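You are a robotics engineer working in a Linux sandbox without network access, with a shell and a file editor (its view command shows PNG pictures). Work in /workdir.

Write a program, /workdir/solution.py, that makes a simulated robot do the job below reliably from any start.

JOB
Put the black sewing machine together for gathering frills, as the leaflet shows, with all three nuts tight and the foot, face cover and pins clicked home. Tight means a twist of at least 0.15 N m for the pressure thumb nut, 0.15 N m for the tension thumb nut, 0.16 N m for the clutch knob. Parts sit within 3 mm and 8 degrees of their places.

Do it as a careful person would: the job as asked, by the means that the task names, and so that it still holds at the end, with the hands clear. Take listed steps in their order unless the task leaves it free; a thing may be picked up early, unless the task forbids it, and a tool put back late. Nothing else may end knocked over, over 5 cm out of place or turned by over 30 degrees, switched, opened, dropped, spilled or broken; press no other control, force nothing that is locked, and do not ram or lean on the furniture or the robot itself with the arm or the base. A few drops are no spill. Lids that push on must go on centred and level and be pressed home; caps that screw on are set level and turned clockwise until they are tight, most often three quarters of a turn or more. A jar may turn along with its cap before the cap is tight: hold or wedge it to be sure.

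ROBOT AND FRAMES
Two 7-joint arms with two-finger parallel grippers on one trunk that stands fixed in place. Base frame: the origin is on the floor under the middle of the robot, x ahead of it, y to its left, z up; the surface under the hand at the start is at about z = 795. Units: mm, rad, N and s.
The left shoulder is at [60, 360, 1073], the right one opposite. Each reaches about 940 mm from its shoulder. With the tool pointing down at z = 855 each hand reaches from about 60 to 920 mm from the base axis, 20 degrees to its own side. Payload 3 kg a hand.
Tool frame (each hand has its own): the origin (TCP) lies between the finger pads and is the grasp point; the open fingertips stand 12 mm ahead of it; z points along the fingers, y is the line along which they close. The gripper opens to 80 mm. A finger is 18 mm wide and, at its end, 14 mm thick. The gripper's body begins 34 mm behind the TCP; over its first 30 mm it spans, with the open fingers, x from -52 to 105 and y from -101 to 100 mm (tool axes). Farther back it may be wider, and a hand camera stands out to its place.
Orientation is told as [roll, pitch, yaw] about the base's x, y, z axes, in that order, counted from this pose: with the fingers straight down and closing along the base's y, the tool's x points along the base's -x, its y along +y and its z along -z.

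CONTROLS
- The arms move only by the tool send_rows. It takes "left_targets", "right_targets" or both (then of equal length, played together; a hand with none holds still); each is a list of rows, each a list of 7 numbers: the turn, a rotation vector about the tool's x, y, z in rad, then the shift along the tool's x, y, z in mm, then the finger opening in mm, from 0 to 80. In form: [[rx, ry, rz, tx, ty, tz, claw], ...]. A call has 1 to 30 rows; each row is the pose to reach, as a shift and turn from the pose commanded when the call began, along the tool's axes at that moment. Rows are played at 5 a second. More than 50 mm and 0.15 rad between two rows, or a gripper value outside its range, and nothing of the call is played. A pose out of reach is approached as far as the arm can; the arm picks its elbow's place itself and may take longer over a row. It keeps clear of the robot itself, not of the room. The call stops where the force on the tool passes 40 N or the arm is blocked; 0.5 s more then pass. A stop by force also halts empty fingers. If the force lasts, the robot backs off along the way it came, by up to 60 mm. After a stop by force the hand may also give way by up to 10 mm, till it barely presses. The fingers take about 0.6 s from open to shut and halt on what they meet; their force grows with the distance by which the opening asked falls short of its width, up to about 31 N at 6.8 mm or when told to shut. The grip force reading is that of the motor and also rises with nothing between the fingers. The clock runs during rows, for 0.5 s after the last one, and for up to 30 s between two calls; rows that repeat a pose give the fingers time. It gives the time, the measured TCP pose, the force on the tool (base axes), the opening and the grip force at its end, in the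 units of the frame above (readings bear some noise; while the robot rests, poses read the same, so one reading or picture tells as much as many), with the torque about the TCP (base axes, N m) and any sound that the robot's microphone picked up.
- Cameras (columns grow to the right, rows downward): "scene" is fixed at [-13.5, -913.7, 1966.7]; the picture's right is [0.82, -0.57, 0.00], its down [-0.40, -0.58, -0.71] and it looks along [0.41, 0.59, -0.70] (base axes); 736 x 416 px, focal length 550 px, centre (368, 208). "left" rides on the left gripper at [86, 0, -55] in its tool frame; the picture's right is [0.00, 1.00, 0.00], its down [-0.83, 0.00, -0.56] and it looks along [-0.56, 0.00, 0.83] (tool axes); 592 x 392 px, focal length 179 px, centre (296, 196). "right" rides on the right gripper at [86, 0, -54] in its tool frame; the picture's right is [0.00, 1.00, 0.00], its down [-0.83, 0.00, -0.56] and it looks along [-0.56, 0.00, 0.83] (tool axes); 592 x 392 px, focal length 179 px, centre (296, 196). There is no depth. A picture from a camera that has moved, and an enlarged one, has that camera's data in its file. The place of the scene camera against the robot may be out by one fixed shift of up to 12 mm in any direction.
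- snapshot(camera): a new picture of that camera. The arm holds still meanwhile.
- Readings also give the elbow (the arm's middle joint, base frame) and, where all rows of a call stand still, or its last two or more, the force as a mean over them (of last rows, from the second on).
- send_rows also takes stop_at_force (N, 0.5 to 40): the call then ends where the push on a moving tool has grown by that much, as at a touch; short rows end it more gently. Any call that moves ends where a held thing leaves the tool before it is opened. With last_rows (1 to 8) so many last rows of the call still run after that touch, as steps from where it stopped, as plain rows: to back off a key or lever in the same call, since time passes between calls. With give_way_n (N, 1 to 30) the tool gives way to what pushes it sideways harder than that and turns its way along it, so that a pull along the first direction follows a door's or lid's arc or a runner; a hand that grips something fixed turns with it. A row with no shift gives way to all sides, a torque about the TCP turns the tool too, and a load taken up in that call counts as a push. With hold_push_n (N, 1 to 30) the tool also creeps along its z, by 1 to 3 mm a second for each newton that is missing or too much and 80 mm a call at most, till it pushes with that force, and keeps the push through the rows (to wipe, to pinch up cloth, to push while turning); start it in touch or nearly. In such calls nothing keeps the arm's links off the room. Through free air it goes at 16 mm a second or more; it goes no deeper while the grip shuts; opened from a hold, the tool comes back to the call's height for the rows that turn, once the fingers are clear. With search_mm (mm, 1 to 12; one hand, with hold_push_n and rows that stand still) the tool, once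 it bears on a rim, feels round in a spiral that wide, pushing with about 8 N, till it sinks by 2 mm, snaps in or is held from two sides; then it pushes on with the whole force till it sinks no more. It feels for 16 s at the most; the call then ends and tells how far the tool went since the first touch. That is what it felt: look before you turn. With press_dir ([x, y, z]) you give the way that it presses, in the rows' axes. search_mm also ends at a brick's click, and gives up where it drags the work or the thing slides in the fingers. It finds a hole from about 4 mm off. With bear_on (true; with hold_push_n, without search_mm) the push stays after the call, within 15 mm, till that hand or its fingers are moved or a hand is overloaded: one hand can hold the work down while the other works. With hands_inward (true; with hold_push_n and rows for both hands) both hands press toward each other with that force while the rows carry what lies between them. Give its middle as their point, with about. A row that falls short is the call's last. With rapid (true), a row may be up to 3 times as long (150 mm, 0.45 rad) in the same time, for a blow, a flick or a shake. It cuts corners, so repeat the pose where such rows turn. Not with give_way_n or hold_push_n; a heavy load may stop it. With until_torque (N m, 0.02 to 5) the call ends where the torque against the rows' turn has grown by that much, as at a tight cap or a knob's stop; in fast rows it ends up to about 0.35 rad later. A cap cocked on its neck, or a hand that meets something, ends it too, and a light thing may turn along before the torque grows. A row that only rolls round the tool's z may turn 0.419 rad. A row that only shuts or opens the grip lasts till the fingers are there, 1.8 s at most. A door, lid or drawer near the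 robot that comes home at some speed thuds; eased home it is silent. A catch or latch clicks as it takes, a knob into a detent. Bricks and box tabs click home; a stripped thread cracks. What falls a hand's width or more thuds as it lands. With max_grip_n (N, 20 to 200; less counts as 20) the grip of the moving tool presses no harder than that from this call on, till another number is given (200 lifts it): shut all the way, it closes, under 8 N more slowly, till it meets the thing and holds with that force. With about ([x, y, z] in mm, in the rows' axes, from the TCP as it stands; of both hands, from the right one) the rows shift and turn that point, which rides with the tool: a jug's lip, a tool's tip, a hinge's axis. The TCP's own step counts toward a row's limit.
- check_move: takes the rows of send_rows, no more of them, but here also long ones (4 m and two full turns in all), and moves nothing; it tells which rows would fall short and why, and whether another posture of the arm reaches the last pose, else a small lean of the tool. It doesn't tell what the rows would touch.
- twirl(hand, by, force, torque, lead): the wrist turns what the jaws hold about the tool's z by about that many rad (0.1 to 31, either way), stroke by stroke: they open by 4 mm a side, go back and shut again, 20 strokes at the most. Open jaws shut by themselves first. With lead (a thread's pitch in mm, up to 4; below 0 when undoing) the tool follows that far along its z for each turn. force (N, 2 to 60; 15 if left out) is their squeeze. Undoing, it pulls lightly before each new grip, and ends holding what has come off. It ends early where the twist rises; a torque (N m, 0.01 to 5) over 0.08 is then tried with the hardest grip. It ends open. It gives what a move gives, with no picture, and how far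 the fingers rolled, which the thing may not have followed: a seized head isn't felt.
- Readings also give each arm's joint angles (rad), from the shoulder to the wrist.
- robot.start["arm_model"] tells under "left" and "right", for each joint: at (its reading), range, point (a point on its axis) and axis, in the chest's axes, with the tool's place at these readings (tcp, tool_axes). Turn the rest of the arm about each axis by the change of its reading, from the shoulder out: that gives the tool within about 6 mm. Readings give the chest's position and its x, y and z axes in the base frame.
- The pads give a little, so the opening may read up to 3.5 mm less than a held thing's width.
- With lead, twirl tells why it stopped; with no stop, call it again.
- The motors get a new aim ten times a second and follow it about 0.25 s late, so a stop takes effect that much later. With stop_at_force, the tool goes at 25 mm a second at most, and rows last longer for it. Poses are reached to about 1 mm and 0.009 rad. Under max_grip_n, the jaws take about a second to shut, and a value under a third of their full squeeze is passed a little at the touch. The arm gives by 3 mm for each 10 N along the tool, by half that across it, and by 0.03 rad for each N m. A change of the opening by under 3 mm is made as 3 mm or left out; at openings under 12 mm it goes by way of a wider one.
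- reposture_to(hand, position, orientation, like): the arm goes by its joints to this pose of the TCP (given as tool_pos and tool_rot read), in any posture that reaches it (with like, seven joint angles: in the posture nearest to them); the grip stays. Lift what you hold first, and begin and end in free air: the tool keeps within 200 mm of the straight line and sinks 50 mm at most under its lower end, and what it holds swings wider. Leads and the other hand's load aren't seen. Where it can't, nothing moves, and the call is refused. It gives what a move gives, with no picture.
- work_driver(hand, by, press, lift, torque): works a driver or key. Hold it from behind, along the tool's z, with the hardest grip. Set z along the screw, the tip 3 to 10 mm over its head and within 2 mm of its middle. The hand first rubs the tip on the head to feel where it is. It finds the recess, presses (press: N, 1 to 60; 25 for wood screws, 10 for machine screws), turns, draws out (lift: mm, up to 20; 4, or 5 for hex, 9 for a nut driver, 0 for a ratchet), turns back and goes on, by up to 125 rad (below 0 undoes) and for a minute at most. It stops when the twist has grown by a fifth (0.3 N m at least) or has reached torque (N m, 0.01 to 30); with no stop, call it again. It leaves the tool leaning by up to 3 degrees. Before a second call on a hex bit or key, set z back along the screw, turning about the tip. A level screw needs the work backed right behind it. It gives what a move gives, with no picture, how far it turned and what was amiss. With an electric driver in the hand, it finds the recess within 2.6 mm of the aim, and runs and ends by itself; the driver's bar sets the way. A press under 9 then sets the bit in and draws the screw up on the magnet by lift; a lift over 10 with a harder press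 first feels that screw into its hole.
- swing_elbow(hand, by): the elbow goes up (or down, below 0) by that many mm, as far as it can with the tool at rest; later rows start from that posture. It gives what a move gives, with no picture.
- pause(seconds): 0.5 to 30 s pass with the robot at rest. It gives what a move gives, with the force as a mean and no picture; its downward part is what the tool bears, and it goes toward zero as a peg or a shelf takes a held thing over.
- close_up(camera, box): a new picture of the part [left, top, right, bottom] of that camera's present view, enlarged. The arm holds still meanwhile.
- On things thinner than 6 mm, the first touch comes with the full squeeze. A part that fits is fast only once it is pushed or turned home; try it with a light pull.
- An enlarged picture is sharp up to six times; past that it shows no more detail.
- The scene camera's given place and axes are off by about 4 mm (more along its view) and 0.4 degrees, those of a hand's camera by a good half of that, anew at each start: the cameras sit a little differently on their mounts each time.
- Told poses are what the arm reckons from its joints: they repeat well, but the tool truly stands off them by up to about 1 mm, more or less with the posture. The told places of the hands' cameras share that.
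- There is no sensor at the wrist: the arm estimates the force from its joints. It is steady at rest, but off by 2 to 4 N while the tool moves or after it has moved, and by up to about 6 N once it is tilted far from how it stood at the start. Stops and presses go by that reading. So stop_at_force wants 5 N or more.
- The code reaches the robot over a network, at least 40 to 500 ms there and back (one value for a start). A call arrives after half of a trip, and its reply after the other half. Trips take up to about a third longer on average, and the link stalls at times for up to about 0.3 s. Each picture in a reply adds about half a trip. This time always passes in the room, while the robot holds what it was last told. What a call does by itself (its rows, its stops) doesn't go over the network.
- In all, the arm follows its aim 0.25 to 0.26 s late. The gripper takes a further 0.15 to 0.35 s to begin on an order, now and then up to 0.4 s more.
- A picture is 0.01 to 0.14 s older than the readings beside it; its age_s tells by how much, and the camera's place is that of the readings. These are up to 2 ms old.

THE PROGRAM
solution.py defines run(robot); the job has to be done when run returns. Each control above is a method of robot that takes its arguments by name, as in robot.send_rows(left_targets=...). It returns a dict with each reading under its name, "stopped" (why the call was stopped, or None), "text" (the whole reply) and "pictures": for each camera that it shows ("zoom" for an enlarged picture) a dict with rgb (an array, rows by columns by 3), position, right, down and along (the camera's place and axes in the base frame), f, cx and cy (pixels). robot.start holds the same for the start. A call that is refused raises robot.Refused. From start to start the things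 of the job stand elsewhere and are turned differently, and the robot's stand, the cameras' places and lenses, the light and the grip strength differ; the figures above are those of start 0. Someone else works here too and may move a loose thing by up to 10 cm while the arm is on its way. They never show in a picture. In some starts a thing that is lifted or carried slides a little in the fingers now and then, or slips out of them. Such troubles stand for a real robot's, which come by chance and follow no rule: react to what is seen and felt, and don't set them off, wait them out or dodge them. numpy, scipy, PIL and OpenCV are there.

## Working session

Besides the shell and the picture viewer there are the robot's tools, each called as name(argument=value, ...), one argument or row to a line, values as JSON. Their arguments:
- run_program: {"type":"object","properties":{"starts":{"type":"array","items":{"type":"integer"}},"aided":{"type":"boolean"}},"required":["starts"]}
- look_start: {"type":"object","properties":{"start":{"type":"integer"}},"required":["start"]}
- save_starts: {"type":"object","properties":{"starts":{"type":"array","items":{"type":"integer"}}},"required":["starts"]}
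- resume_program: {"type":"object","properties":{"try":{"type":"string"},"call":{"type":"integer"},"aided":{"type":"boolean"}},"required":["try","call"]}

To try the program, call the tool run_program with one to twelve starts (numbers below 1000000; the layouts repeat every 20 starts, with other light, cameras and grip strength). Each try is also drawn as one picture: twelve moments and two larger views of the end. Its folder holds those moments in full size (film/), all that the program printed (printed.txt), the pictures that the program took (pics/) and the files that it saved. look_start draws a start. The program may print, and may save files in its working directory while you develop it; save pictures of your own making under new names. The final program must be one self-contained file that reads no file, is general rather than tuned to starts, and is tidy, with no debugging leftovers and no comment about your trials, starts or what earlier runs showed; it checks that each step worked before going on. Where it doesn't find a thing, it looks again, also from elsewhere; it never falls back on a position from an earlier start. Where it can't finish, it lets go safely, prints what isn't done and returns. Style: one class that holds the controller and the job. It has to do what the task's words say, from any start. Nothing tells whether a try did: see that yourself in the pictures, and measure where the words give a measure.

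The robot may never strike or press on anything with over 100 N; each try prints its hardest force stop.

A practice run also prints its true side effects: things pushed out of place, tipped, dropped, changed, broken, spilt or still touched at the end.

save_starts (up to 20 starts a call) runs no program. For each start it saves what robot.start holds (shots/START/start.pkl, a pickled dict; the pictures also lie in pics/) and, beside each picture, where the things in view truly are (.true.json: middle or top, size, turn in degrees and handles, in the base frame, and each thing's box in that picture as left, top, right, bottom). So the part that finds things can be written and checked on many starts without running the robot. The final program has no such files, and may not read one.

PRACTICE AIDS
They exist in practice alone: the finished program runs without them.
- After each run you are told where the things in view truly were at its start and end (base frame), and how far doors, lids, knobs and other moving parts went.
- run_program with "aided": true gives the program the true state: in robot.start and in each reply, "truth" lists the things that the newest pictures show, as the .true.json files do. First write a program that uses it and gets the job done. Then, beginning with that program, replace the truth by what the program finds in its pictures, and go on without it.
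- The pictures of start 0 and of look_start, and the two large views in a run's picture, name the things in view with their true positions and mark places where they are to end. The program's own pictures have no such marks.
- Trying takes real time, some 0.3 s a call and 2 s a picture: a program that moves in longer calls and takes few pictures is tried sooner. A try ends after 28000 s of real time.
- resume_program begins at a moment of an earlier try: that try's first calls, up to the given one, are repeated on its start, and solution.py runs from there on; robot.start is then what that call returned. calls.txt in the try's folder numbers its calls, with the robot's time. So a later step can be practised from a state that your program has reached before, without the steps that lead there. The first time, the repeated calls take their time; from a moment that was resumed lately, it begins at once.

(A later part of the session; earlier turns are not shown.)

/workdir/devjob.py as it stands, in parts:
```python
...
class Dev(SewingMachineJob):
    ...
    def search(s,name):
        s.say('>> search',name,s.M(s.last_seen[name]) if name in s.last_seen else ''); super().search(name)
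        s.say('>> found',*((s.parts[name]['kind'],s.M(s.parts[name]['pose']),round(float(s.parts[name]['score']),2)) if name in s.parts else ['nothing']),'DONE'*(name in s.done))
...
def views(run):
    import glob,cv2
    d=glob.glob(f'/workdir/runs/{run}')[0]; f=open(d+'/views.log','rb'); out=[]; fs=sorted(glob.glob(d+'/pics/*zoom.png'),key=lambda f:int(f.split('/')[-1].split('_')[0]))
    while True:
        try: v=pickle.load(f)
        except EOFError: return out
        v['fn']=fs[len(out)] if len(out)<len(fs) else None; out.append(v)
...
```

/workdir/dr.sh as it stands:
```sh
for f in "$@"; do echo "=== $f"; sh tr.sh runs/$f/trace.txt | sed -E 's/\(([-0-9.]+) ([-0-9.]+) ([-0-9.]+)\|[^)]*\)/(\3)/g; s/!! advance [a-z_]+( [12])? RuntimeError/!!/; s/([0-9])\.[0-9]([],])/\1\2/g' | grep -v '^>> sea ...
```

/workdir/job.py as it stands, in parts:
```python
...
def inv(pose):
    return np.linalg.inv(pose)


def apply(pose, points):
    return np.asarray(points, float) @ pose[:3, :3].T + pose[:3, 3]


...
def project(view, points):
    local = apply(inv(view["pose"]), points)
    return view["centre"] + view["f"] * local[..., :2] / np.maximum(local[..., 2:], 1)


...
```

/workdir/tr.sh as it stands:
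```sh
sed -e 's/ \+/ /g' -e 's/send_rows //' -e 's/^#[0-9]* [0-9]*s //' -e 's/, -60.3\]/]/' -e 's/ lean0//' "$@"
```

```bash
cd /workdir; sh dr.sh 030_start256 030_start252 030_start243 030_start247 030_start231 030_start241
```

```text
=== 030_start256
survey [639. 70.4 800] missing [] low {}
pick pin 1 l [91, 286, -51] [0.70 0.4 0d] o 5.2
>> left None thud [61, 62, 299]
== dropped pin 1 [61, 62, 241]
!! dropped
>> found lying pin [30, 58, 0] 0.46 
askew True -0.0
pick pin 1 l lean125 [48, 61, 0] o 4.7
!! it slipped out of the fingers
>> found lying pin [-15, 66, 0] 0.36 
askew False -0.0
askew False -0.0
!! no arm can take it to its seat
>> found lying pin [-14, 65, 0] 0.35 
askew False 0.0
!! no arm can take it to its seat
!! advance pin 1 LookupError the pin 1 was not found
== RESULT pin 1 LOST
pick pin 2 l [76, 253, -51] [0.67 1.4 0d] o 5.2
>> left None thud [60, 20, 270]
== dropped pin 2 [60, 20, 213]
!! dropped
>> found lying pin [65, 9, 0] 0.41 
askew True 70.0
pick pin 2 l lean110 [73, -6, 0] o 4.7
put pin 2 [-175, -135]
inspect False
!! it is not where it was
!! advance pin 2 LookupError the pin 2 was not found
== RESULT pin 2 LOST
=== 030_start252
survey [439.4 -29.2 800] missing [] low {}
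pick pin 1 l [206, 208, -51] [0.69 0.4 0d] o 5.4
>> left None thud [99, 55, 317]
== dropped pin 1 [103, 46, 261]
!! dropped
>> found lying pin [119, 112] 0.47 
inspect [120, 112] [0.58 0.9 1d]
askew False 0.0
askew False 0.0
askew False 0.0
!! no arm can take it to its seat
>> found lying pin [120, 119] 0.46 
inspect [120, 115] [0.56 3.5 1d]
askew True -70.0
pick pin 1 l lean55 [123, 133] o 63.3
!! the left hand met something
inspect [119, 108] [0.57 25.1 1d]
askew False 0.0
askew False 0.0
askew False 0.0
!! no arm can take it to its seat
>> found pin [206, 208, -51] 0.69 
pick pin 1 l [206, 208, -51] [0.96 0.3 0d] o 18.9
!! the fingers did not get it
>> found lying pin [120, 118] 0.46 
inspect [120, 114] [0.55 4.6 1d]
askew True -70.0
pick pin 1 l lean55 [123, 132] o 63.3
!! the left hand met something
inspect [120, 112] [0.54 20.2 1d]
askew False 0.0
askew False 0.0
askew False 0.0
!! no arm can take it to its seat
 REFUSED reposture_to it found no way there; nothing left [ 0.12 -1.12 -0.23 2.19 0.38 1.71 0.12] [ 0.41 -0.6 0.32 2.89 0.14 1.17 -0.22]
 REFUSED reposture_to it found no way there; nothing left [ 0.34 -1.2 0.82 0.41 -0.31 1.45 -1.78] [ 0.7 -0.74 1.42 0.76 -0.65 1.8 -1.36]
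 REFUSED reposture_to it found no way there; nothing left [ 0.45 -1.06 1. 0.51 -0.41 1.56 -1.66] [ 0.7 -0.74 1.42 0.76 -0.65 1.8 -1.36]
 REFUSED reposture_to it found no way there; nothing left [ 0.35 -1.19 0.83 0.41 -0.32 1.46 -1.77] [ 0.52 -0.97 1.11 0.58 -0.46 1.63 -1.57]
!! advance pin 1 LookupError the pin 1 was not found
== RESULT pin 1 LOST
=== 030_start243
survey [638.9 -80.2 800] missing [] low {}
pick pin 1 l [147, 296, -51] [0.63 0.8 0d] o 5.3
>> left None thud [64, 58, 254]
== dropped pin 1 [65, 59, 198]
!! dropped
>> found lying pin [69, 23, 0] 0.45 
askew True 70.0
pick pin 1 r lean110 [74, 5, 0] o 63.3
!! the fingers did not get it
>> found lying pin [71, 18, 0] 0.43 
askew True 36.0
>> reposture_to right the force on the tool passed its limit at 40 N (th [65, 24, 125]
pick pin 1 r lean125 [63, 34, 0] o 36.3
!! the right arm was stopped on its way
askew True 0.0
pick pin 1 r lean125 [63, 34, 0] o 19.0
!! the fingers did not get it
>> reposture_to right the force on the tool passed its limit at 40 N (th [66, 23, 115]
!! the right arm was stopped on its way
>> found lying pin [74, 22, 0] 0.42 
askew True 18.0
pick pin 1 r lean125 [85, 8, 0] o 4.7
put pin 1 [-175, -110]
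inspect [-159, -110] [0.87 16.1 1d]
pick pin 1 r lean90 [-159, -110] o 4.7
fit pin 1 r stop(4.1) P(-16.1)snap free(33.9)
== RESULT pin 1 True 428
pick pin 2 l [137, 261, -51] [0.77 1.2 0d] o 5.3
put pin 2 [-200, -109] [0.71 1.1 0d]
pick pin 2 r [-200, -109] [0.75 0.4 0d] o 5.3
>> right None thud [-140, -43, 286]
== dropped pin 2 [-147, -49, 230]
!! dropped
>> found pin [-200, -109] 0.75 
pick pin 2 r [-200, -109] o 20.3
!! it is not where it was
!! advance pin 2 LookupError the pin 2 was not found
== RESULT pin 2 LOST
=== 030_start247
survey [ 540. -128. 800] missing [] low {}
pick pin 1 r [75, 278, -51] [0.62 1.9 10d] o 5.1
>> right None thud [11, 0, 275]
== dropped pin 1 [11, 0, 218]
!! dropped
>> found pin [74, 280, -51] 0.62 
pick pin 1 r [74, 280, -51] o 20.2
!! it is not where it was
!! advance pin 1 LookupError the pin 1 was not found
== RESULT pin 1 LOST
pick pin 2 l [70, 242, -51] [0.68 1.3 0d] o 5.1
>> left None thud [43, -24, 267]
== dropped pin 2 [43, -24, 210]
!! dropped
>> found lying pin [74, -40, 0] 0.43 
askew True 0.0
pick pin 2 r lean125 [90, -48, 0] o 4.5
put pin 2 [-175, 440]
inspect [-154, 440] [0.92 20.8 1d]
pick pin 2 r lean90 [-154, 440] o 4.5
fit pin 2 r stop(1.5) P(-4.7)snap free(33.8)
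== RESULT pin 2 True 229
pick disc 1 r [21, 331, -44] [0.86 0.9 0d] [0.80 1.5 40d] o 25.6
== dropped disc 1 [-76, 113, 61]
!! dropped
>> found disc [-122, 68] 0.73 
pick disc 1 l lean30 [-122, 68] [0.42 16.4 41d] o 39.0
!! it has been moved
pick disc 1 l lean15 [-134, 57] [0.68 1.8 33d] [0.41 6.3 51d] o 39.0
!! it is not quite where it seemed to be
pick disc 1 l [-141, 55, -50] [0.42 2.5 31d] [0.40 1.9 40d] o 23.0
put disc 1 [-198, -85] [0.78 1.0 7d]
== RESULT disc 1 True 100
=== 030_start231
survey [540.8 271.3 800] missing [] low {}
pick pin 1 l [143, 261, -51] [0.59 0.6 0d] o 5.1
>> left None thud, thud [19, 2, 304]
== dropped pin 1 [19, 6, 247]
!! dropped
>> found lying pin [4, -375] 0.5 
inspect False
!! it is not where it was
>> found lying pin [4, -374] 0.49 
inspect False
!! it is not where it was
>> found pin [143, 261, -51] 0.59 
pick pin 1 l [143, 261, -51] [0.97 0.7 0d] o 19.0
!! the fingers did not get it
!! advance pin 1 LookupError the pin 1 was not found
== RESULT pin 1 LOST
pick pin 2 l [140, 225, -51] [0.74 1.1 0d] o 5.1
>> left None thud [117, 99, 191]
== dropped pin 2 [106, 108, 136]
!! dropped
>> found lying pin [244, -3] 0.73 
inspect [243, -2] [0.91 2.0 1d]
>> left the force on the tool passed its limit at 40 N (th [255, -12, -47]
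pick pin 2 l lean90 [243, -2] o 4.5
fit pin 2 l stop(9.2) S3(3.0) stop(1.6) P(-4.0)snap free(33.6)
== RESULT pin 2 True 98
pick short_spring l [-75, 266] [0.74 0.9 0d] [0.64 0.4 40d] o 15.8
put short_spring [-125, -260] [0.65 0.5 13d]
pick short_spring r [-125, -260] [0.71 0.4 13d] [0.61 0.8 39d] o 15.8
>> right None thud [-126, -25, 79]
== dropped short_spring [-116, -28, 70]
!! dropped
>> found lying short_spring [-174, -36] 0.55 
inspect [-174, -41] [0.49 4.4 1d]
askew True 70.0
pick short_spring l lean22 [-174, -41] o 73.9
!! the fingers did not get it
>> found lying short_spring [1, -241] 0.54 
inspect [-6, -207] [0.61 34.5 1d]
askew False -0.0
askew False -0.0
>> drag short_spring l [-6, -207] [-163. 0. 0.] [-6, -207, -60]
!! the left hand met something
>> reposture_to left the force on the tool passed its limit at 40 N (th [24, -208, 66]
inspect [-6, -207]
!! the left arm was stopped on its way
>> reposture_to left the force on the tool passed its limit at 40 N (th [30, -218, 83]
inspect [-6, -207]
!! the left arm was stopped on its way
>> reposture_to left the force on the tool passed its limit at 40 N (th [30, -223, 94]
inspect [-6, -207]
!! the left arm was stopped on its way
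inspect [-20, -186] [0.74 25.6 8d]
askew False -0.0
askew False -0.0
!! no arm can take it to its seat
>> found lying short_spring [0, -240] 0.53 
inspect [-1, -253] [0.50 12.8 1d]
askew True 36.0
pick short_spring r lean92 [-1, -253] o 46.9
!! the fingers did not get it
>> found lying short_spring [7, -282] 0.44 
inspect [-0, -269] [0.51 14.9 1d]
askew True 36.0
pick short_spring r lean92 [-0, -269] o 46.7
!! the fingers did not get it
>> found lying short_spring [1, -240] 0.54 
== RESULT short_spring False 541
=== 030_start241
survey [490.8 122.1 800] missing [] low {}
pick pin 1 l [89, 288, -51] [0.55 0.5 0d] o 5.2
>> left None thud, thud [8, -6, 282]
== dropped pin 1 [8, -6, 225]
!! dropped
>> found lying pin [337, 56] 0.74 
inspect [328, 55] [0.88 9.1 1d]
pick pin 1 l lean90 [328, 55] o 4.5
fit pin 1 l stop(11.5) S3(9.1) stop(7.7) P(-5.0)snap free(34.2)
== RESULT pin 1 True 127
pick pin 2 l [89, 252, -51] [0.58 1.2 0d] o 5.2
>> left None thud [64, 23, 251]
== dropped pin 2 [64, 23, 194]
!! dropped
>> found lying pin [61, -13, 0] 0.57 
askew False 0.0
!! no arm can take it to its seat
>> found lying pin [61, -13, 0] 0.58 
askew False -0.0
!! no arm can take it to its seat
>> found lying pin [60, -24, 0] 0.51 
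askew False -0.0
!! no arm can take it to its seat
>> found lying pin [60, -24, 0] 0.52 
askew False -0.0
!! no arm can take it to its seat
>> found lying pin [-257, -131] 0.42 
== RESULT pin 2 False 593
pick reel 1 r lean15 [-28, -261] [0.86 1.1 34d] [0.66 0.5 44d] o 31.2
put reel 1 [200, -34] [0.95 1.1 15d]
pick reel 1 l [200, -34] [0.97 1.7 0d] [0.77 0.2 34d] o 31.5
>> left None thud [57, -32, 280]
== dropped reel 1 [55, -35, 245]
!! dropped
>> found reel [423, 272] 0.82 
pick reel 1 l lean30 [423, 272] [0.75 0.5 42d] [0.53 1.1 55d] o 30.0
put reel 1 [201, -34] [0.95 1.1 29d]
pick reel 1 l [201, -34] [0.96 0.1 0d] [0.76 0.2 34d] o 30.5
put reel 1 [201, -36] [0.96 1.8 1d]
== RESULT reel 1 True 226
pick bobbin l lean15 [41, 495] [0.85 0.4 18d] [0.82 0.3 49d] o 18.0
== dropped bobbin [11, 326, -12]
!! dropped
>> found lying bobbin [2, 315, -50] 0.69 
inspect [2, 315, -50] [0.80 0.5 0d]
askew True 36.0
pick bobbin l lean72 [2, 315, -50] o 21.0
put bobbin [-200, -209]
inspect [-201, -209] [0.98 1.2 1d]
pick bobbin r lean30 [-201, -209] o 18.5
put bobbin [-198, -210] [0.91 0.5 31d]
pick bobbin l lean15 [-198, -210] [0.68 1.1 18d] [0.80 0.2 49d] o 18.0
put bobbin [200, -159] [0.97 0.4 32d]
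== RESULT bobbin True 184
```

```bash
cd /workdir && cat vv.py sheet.py; ls runs/030_start256/film | head -20; grep -n "pin 2" runs/030_start256/trace.txt | cut -c1-120; grep -n "pin 2" runs/030_start243/trace.txt | cut -c1-120;  grep -n "pin 1" runs/030_start247/trace.txt | cut -c1-120
```

```text
"""vv.py RUN doing tag [cols] : sheet of logged views"""
from devjob import *
from geo import save,sheet,gam
import sys,glob,re
def pickv(runs,doing,tag):
    out=[]
    for d in sorted(glob.glob('runs/'+runs)):
        for v in views(d[5:]):
            if v['fn'] and re.fullmatch(doing,str(v['doing'])) and re.search(tag,' '.join(v['tags'])): v['run']=d.split('start')[1]; out.append(v)
    return out
if __name__=='__main__':
    V=pickv(*sys.argv[1:4]); cols=int(sys.argv[4]) if len(sys.argv)>4 else 4; V=V[:int(sys.argv[5])] if len(sys.argv)>5 else V[:16]
    w=1300//cols
    save('v/a.png',sheet([gam(cv2.resize(rgb(v)['rgb'],(w,w*392//592),interpolation=cv2.INTER_AREA),0.7) for v in V],cols,[f"{v['run']} #{v['n']} {v['doing']} {v['tags'][0]}" for v in V]))
import sys,cv2,numpy as np
from devjob import views
run=sys.argv[1]; a,b=int(sys.argv[2]),int(sys.argv[3])
vs=[v for v in views(run) if a<=v['n']<=b and (len(sys.argv)<5 or sys.argv[4] in v['tags'][0])]
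ims=[]
for v in vs[:12]:
    im=cv2.resize(cv2.imread(v['fn']),(480,318)); cv2.putText(im,f"{v['n']} {v['tags'][0]} {v['tags'][1]}",(4,16),0,0.55,(0,255,0),2); ims.append(im)
while len(ims)%3: ims.append(0*ims[0])
cv2.imwrite('v/a.png',np.vstack([np.hstack(ims[i:i+3]) for i in range(0,len(ims),3)]))
00_0s.png
01_42s.png
02_91s.png
03_144s.png
04_233s.png
05_328s.png
06_510s.png
07_702s.png
08_871s.png
09_1019s.png
10_1258s.png
11_1440s.png
23:#401 900s pick pin 2 l lean0 [76.3, 253.8, -51.1] [0.67 1.4 0d] o 5.2
25:#405 906s == dropped pin 2 [60.4, 20.5, 213.5]
26:#405 906s !! advance pin 2 RuntimeError dropped
27:#405 906s >> search pin 2 [60.4, 20.5, 213.5]
30:#439 990s pick pin 2 l lean110 [73.8, -6.1, 0.0] o 4.7
31:#452 1019s    put pin 2 [-175.3, -135.2, -60.3]
33:#457 1028s !! advance pin 2 RuntimeError it is not where it was
34:#457 1028s >> search pin 2 [-205.3, -135.2, -57.4]
35:#655 1434s !! advance pin 2 LookupError the pin 2 was not found
36:#655 1434s == RESULT pin 2 LOST
32:#269 571s pick pin 2 l lean0 [137.7, 261.7, -51.1] [0.77 1.2 0d] o 5.3
33:#282 599s    put pin 2 [-200.6, -109.5, -60.3] [0.71 1.1 0d]
34:#297 626s pick pin 2 r lean0 [-200.6, -109.5, -60.3] [0.75 0.4 0d] o 5.3
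36:#300 630s == dropped pin 2 [-147.8, -49.5, 230.5]
37:#300 630s !! advance pin 2 RuntimeError dropped
38:#300 630s >> search pin 2 [-147.8, -49.5, 230.5]
40:#333 721s pick pin 2 r lean0 [-200.8, -109.2, -60.3] o 20.3
41:#333 721s !! advance pin 2 RuntimeError it is not where it was
42:#333 721s >> search pin 2 [-147.8, -49.5, 230.5]
43:#528 1150s !! advance pin 2 LookupError the pin 2 was not found
44:#528 1150s == RESULT pin 2 LOST
2:#95 160s pick pin 1 r lean0 [75.7, 278.5, -51.1] [0.62 1.9 10d] o 5.1
4:#99 165s == dropped pin 1 [11.9, 0.4, 218.4]
5:#99 165s !! advance pin 1 RuntimeError dropped
6:#99 165s >> search pin 1 [11.9, 0.4, 218.4]
8:#125 236s pick pin 1 r lean0 [74.9, 280.3, -51.1] o 20.2
9:#125 236s !! advance pin 1 RuntimeError it is not where it was
10:#125 236s >> search pin 1 [11.9, 0.4, 218.4]
11:#298 612s !! advance pin 1 LookupError the pin 1 was not found
12:#298 612s == RESULT pin 1 LOST
```

```bash
cd /workdir && python - <<'EOF'
import cv2,numpy as np,glob
from devjob import views
ims=[]
for run,a,b in (('030_start256',452,470),('030_start243',300,322),('030_start247',99,115)):
    vs=[v for v in views(run) if a<=v['n']<=b]
    print(run,[(v['n'],v['tags'][0]) for v in vs])
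EOF
python sheet.py 030_start256 452 472; ls runs/030_start256/pics | head -20
```

```text
030_start256 [(457, 'sight'), (459, 'look_round'), (460, 'examine'), (463, 'look_round'), (464, 'examine'), (467, 'look_round'), (468, 'examine'), (469, 'examine')]
030_start243 [(302, 'look_round'), (303, 'examine'), (306, 'look_round'), (307, 'examine'), (311, 'look_round'), (316, 'look_round'), (320, 'look_round'), (321, 'examine')]
030_start247 [(102, 'look_round'), (103, 'examine'), (105, 'look_round'), (108, 'look_round'), (110, 'look_round'), (113, 'look_round'), (115, 'look_round')]
000_left.json
000_left.png
000_right.json
000_right.png
000_scene.json
000_scene.png
002_zoom.json
002_zoom.png
006_zoom.json
006_zoom.png
008_zoom.json
008_zoom.png
013_zoom.json
013_zoom.png
015_zoom.json
015_zoom.png
018_zoom.json
018_zoom.png
023_zoom.json
023_zoom.png
```

View /workdir/v/a.png

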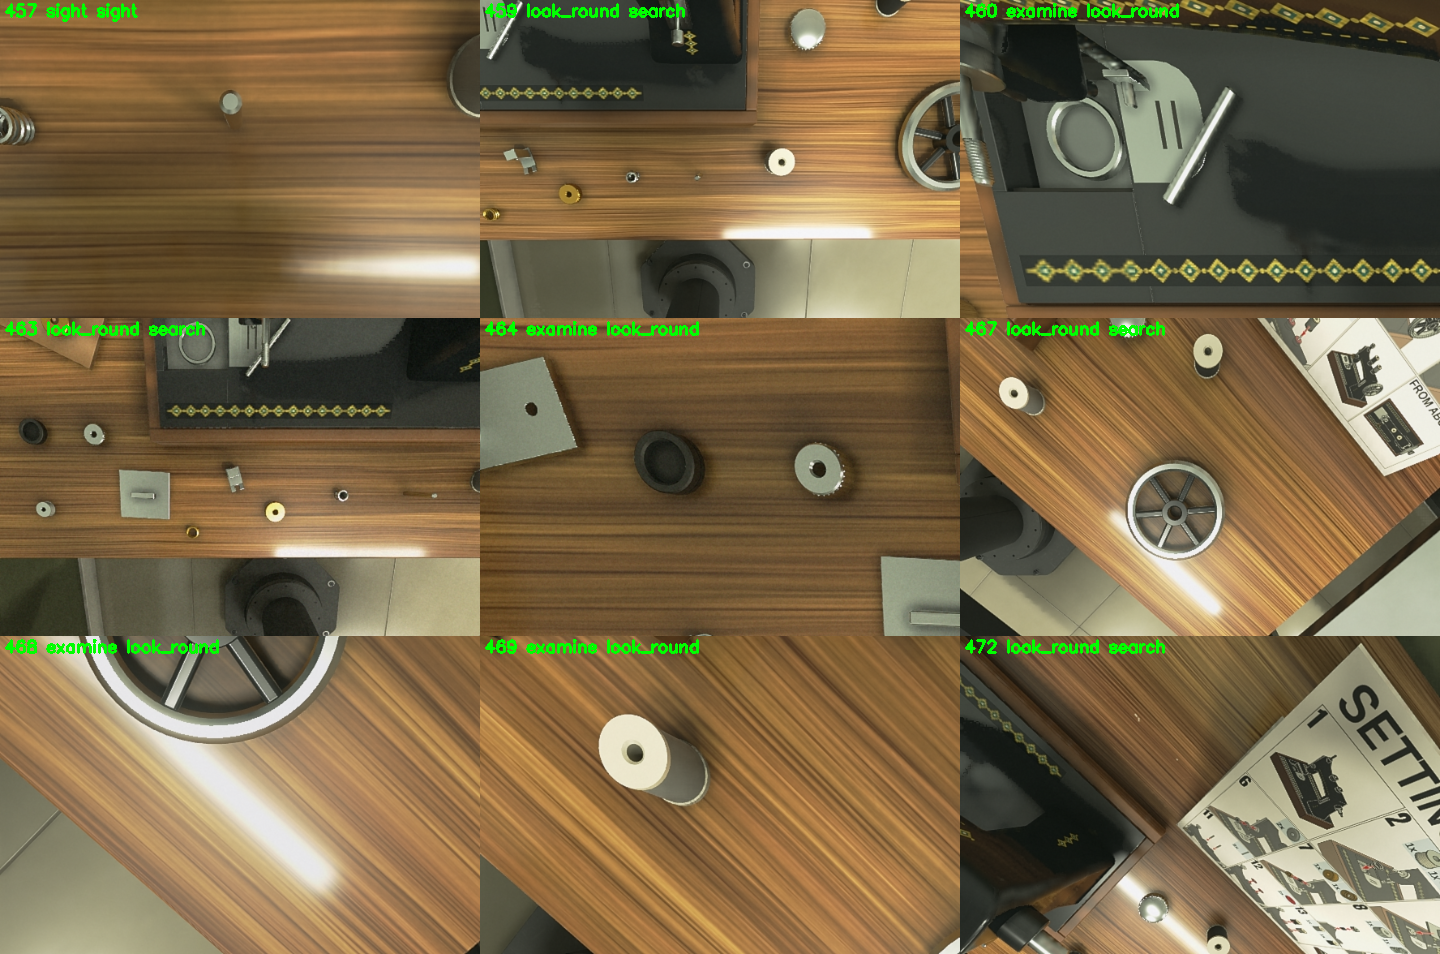

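```bash
cd /workdir && python - <<'EOF'
import cv2,numpy as np,glob
from devjob import views
ims=[]
for run,a,b in (('030_start243',300,330),('030_start247',99,120)):
    vs=[v for v in views(run) if a<=v['n']<=b and v['tags'][0]=='look_round'][:7]
    for v in vs[:6]:
        im=cv2.resize(cv2.imread(v['fn']),(520,344)); cv2.putText(im,f"{run[-3:]} {v['n']}",(4,16),0,0.55,(0,255,0),2); ims.append(im)
cv2.imwrite('v/a.png',np.vstack([np.hstack(ims[i:i+3]) for i in range(0,len(ims),3)]))
EOF
```

```text
(no output)
```

View /workdir/v/a.png

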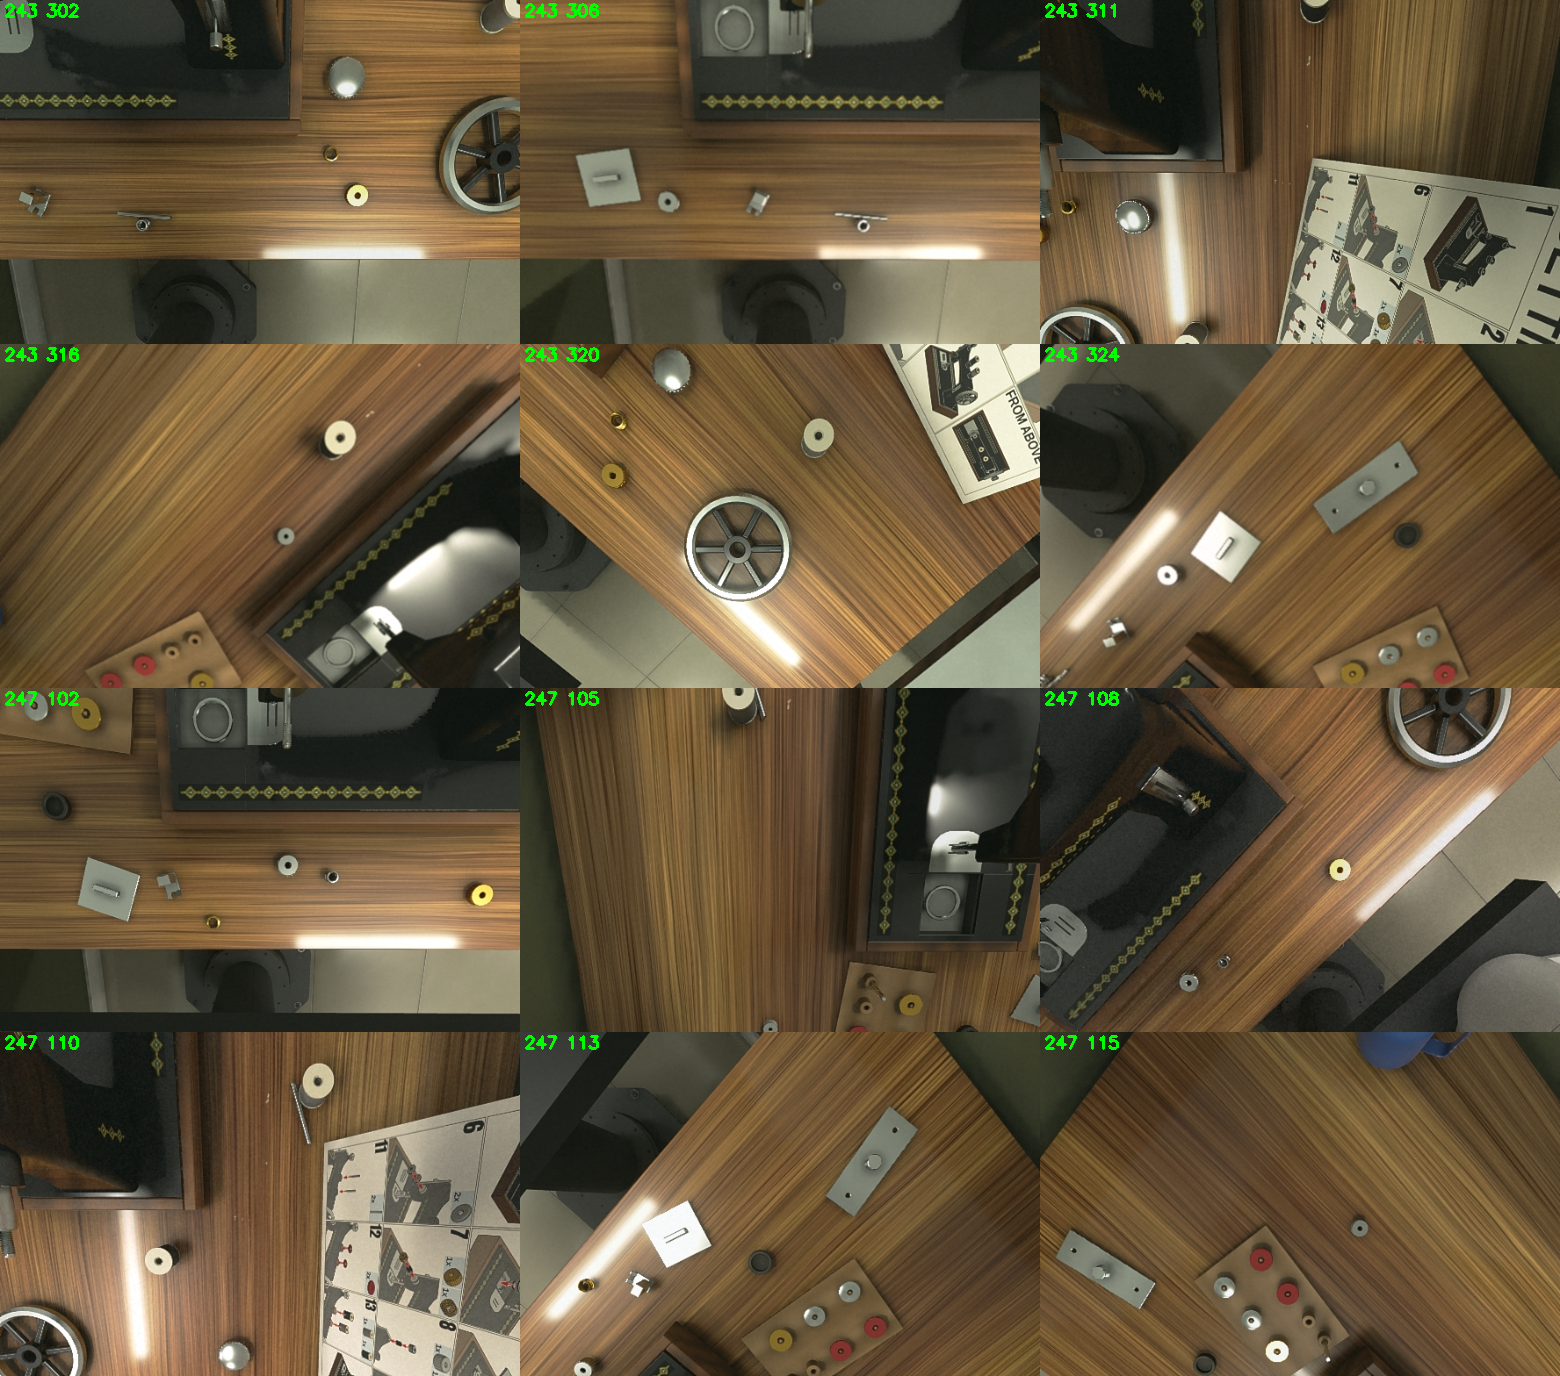

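```bash
cd /workdir && grep -h -E "found lying pin|dropped pin" runs/030_start{256,243,247,241}/trace.txt | cut -c1-80; python - <<'EOF'
import cv2,numpy as np,glob,re
from devjob import *
ims=[]
for run in ('030_start256','030_start243','030_start247','030_start241'):
    T=open(f'runs/{run}/trace.txt').read(); V=views(run)
    for m in re.finditer(r'#(\d+) \d+s == dropped (pin .).*\n(?:.*\n){2}#(\d+) \d+s >> found lying pin \[(.*), (.*), 0.0\]',T):
        a,b=int(m[1]),int(m[3]); p=np.array([float(m[4]),float(m[5]),0]); k=0
        for v in V:
            if a<=v['n']<=b and v['tags'][0]=='examine' and np.linalg.norm(apply(inv(v['machine']),v['point'])-p)<70 and k<3:
                im=cv2.resize(cv2.imread(v['fn']),(480,318)); cv2.putText(im,f"{run[-3:]} {m[2]} {v['n']} eye {apply(inv(v['machine']),v['pose'][:3,3]).round()}",(4,16),0,0.5,(0,255,0),2)
                cv2.circle(im,(project(v,apply(v['machine'],p))*480/592).astype(int),5,(0,0,255),1); ims.append(im); k+=1
ims=ims[:12]
while len(ims)%3: ims.append(0*ims[0])
cv2.imwrite('v/a.png',np.vstack([np.hstack(ims[i:i+3]) for i in range(0,len(ims),3)]))
EOF
```

```text
#100 197s == dropped pin 1 [61.1, 62.1, 241.6]
#117 246s >> found lying pin [30.7, 58.1, 0.0] 0.46 
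#157 335s >> found lying pin [-15.8, 66.7, 0.0] 0.36 
#185 412s >> found lying pin [-14.1, 65.4, 0.0] 0.35 
#405 906s == dropped pin 2 [60.4, 20.5, 213.5]
#429 963s >> found lying pin [65.7, 9.9, 0.0] 0.41 
#100 177s == dropped pin 1 [65.1, 59.6, 198.2]
#120 234s >> found lying pin [69.6, 23.2, 0.0] 0.45 
#156 331s >> found lying pin [71.6, 18.9, 0.0] 0.43 
#194 431s >> found lying pin [74.3, 22.6, 0.0] 0.42 
#300 630s == dropped pin 2 [-147.8, -49.5, 230.5]
#99 165s == dropped pin 1 [11.9, 0.4, 218.4]
#316 643s == dropped pin 2 [43.3, -24.0, 210.0]
#337 698s >> found lying pin [74.4, -40.7, 0.0] 0.43 
#102 191s == dropped pin 1 [8.5, -6.6, 225.5]
#108 206s >> found lying pin [337.2, 56.3, -60.3] 0.74 
#155 299s == dropped pin 2 [64.9, 23.8, 194.9]
#164 325s >> found lying pin [61.3, -13.7, 0.0] 0.57 
#174 384s >> found lying pin [61.4, -13.5, 0.0] 0.58 
#187 453s >> found lying pin [60.7, -24.6, 0.0] 0.51 
#200 521s >> found lying pin [60.6, -24.0, 0.0] 0.52 
#220 609s >> found lying pin [-257.1, -131.8, -60.3] 0.42 
```

View /workdir/v/a.png

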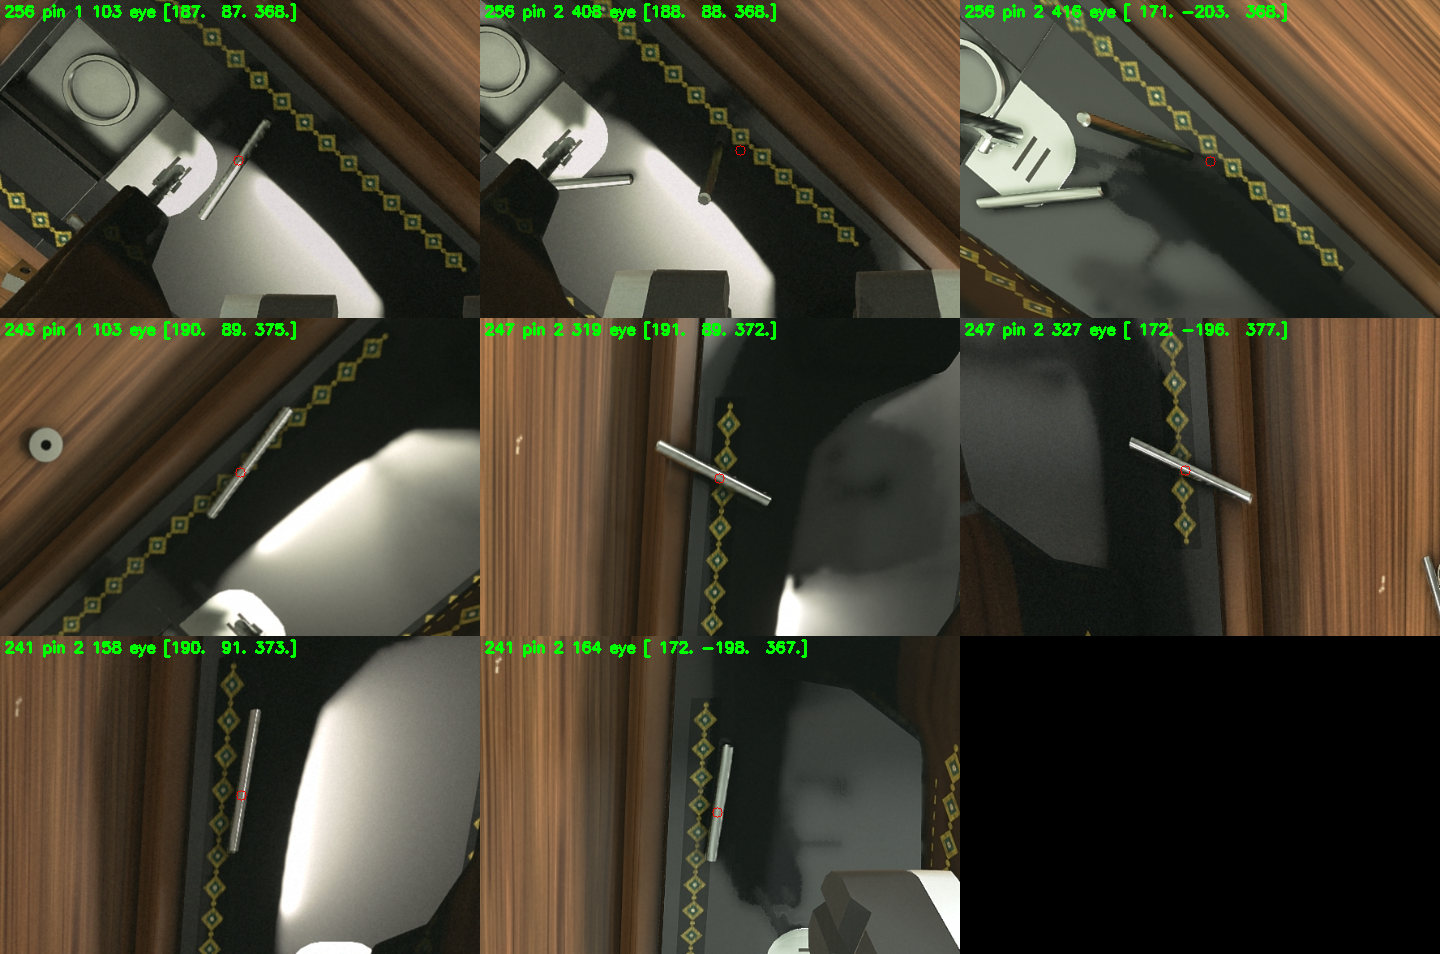

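```bash
cd /workdir && grep -n "short_spring\|inspect" runs/030_start231/trace.txt | cut -c1-110 | sed -n 5,16p; python - <<'EOF'
import cv2,numpy as np,glob,re
from devjob import *
ims=[]
run='030_start231'; T=open(f'runs/{run}/trace.txt').read(); a=int(re.search(r'#(\d+) \d+s == dropped short',T)[1])
V=[v for v in views(run) if v['n']>=a]
sel=[v for v in V if v['tags'][0]=='look_round'][:2]+[v for v in V if v['tags'][0]=='sight'][:4]+[v for v in V if v['tags'][0]=='look_round'][2:8]
for v in sel:
    im=cv2.resize(cv2.imread(v['fn']),(480,318)); cv2.putText(im,f"{v['n']} {v['tags'][0]} at {apply(inv(v['machine']),v['point']).round()}",(4,16),0,0.5,(0,255,0),2); ims.append(im)
cv2.imwrite('v/a.png',np.vstack([np.hstack(ims[i:i+3]) for i in range(0,len(ims),3)]))
EOF
```

```text
33:#452 1034s    put short_spring [-125.5, -260.3, -60.3] [0.65 0.5 13d]
34:#468 1062s pick short_spring r lean0 [-125.5, -260.3, -60.3] [0.71 0.4 13d] [0.61 0.8 39d] o 15.8
36:#476 1074s == dropped short_spring [-116.3, -28.7, 70.5]
37:#476 1074s !! advance short_spring RuntimeError dropped
38:#476 1074s >> search short_spring [-116.3, -28.7, 70.5]
39:#497 1120s >> found lying short_spring [-174.5, -36.8, -60.3] 0.55 
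40:#501 1133s    inspect [-174.7, -41.3, -60.3] [0.49 4.4 1d]
42:#510 1153s pick short_spring l lean22 [-174.7, -41.3, -60.3] o 73.9
43:#510 1153s !! advance short_spring RuntimeError the fingers did not get it
44:#510 1153s >> search short_spring [-116.3, -28.7, 70.5]
45:#529 1193s >> found lying short_spring [1.8, -241.1, -60.3] 0.54 
46:#533 1208s    inspect [-6.1, -207.5, -60.3] [0.61 34.5 1d]
```

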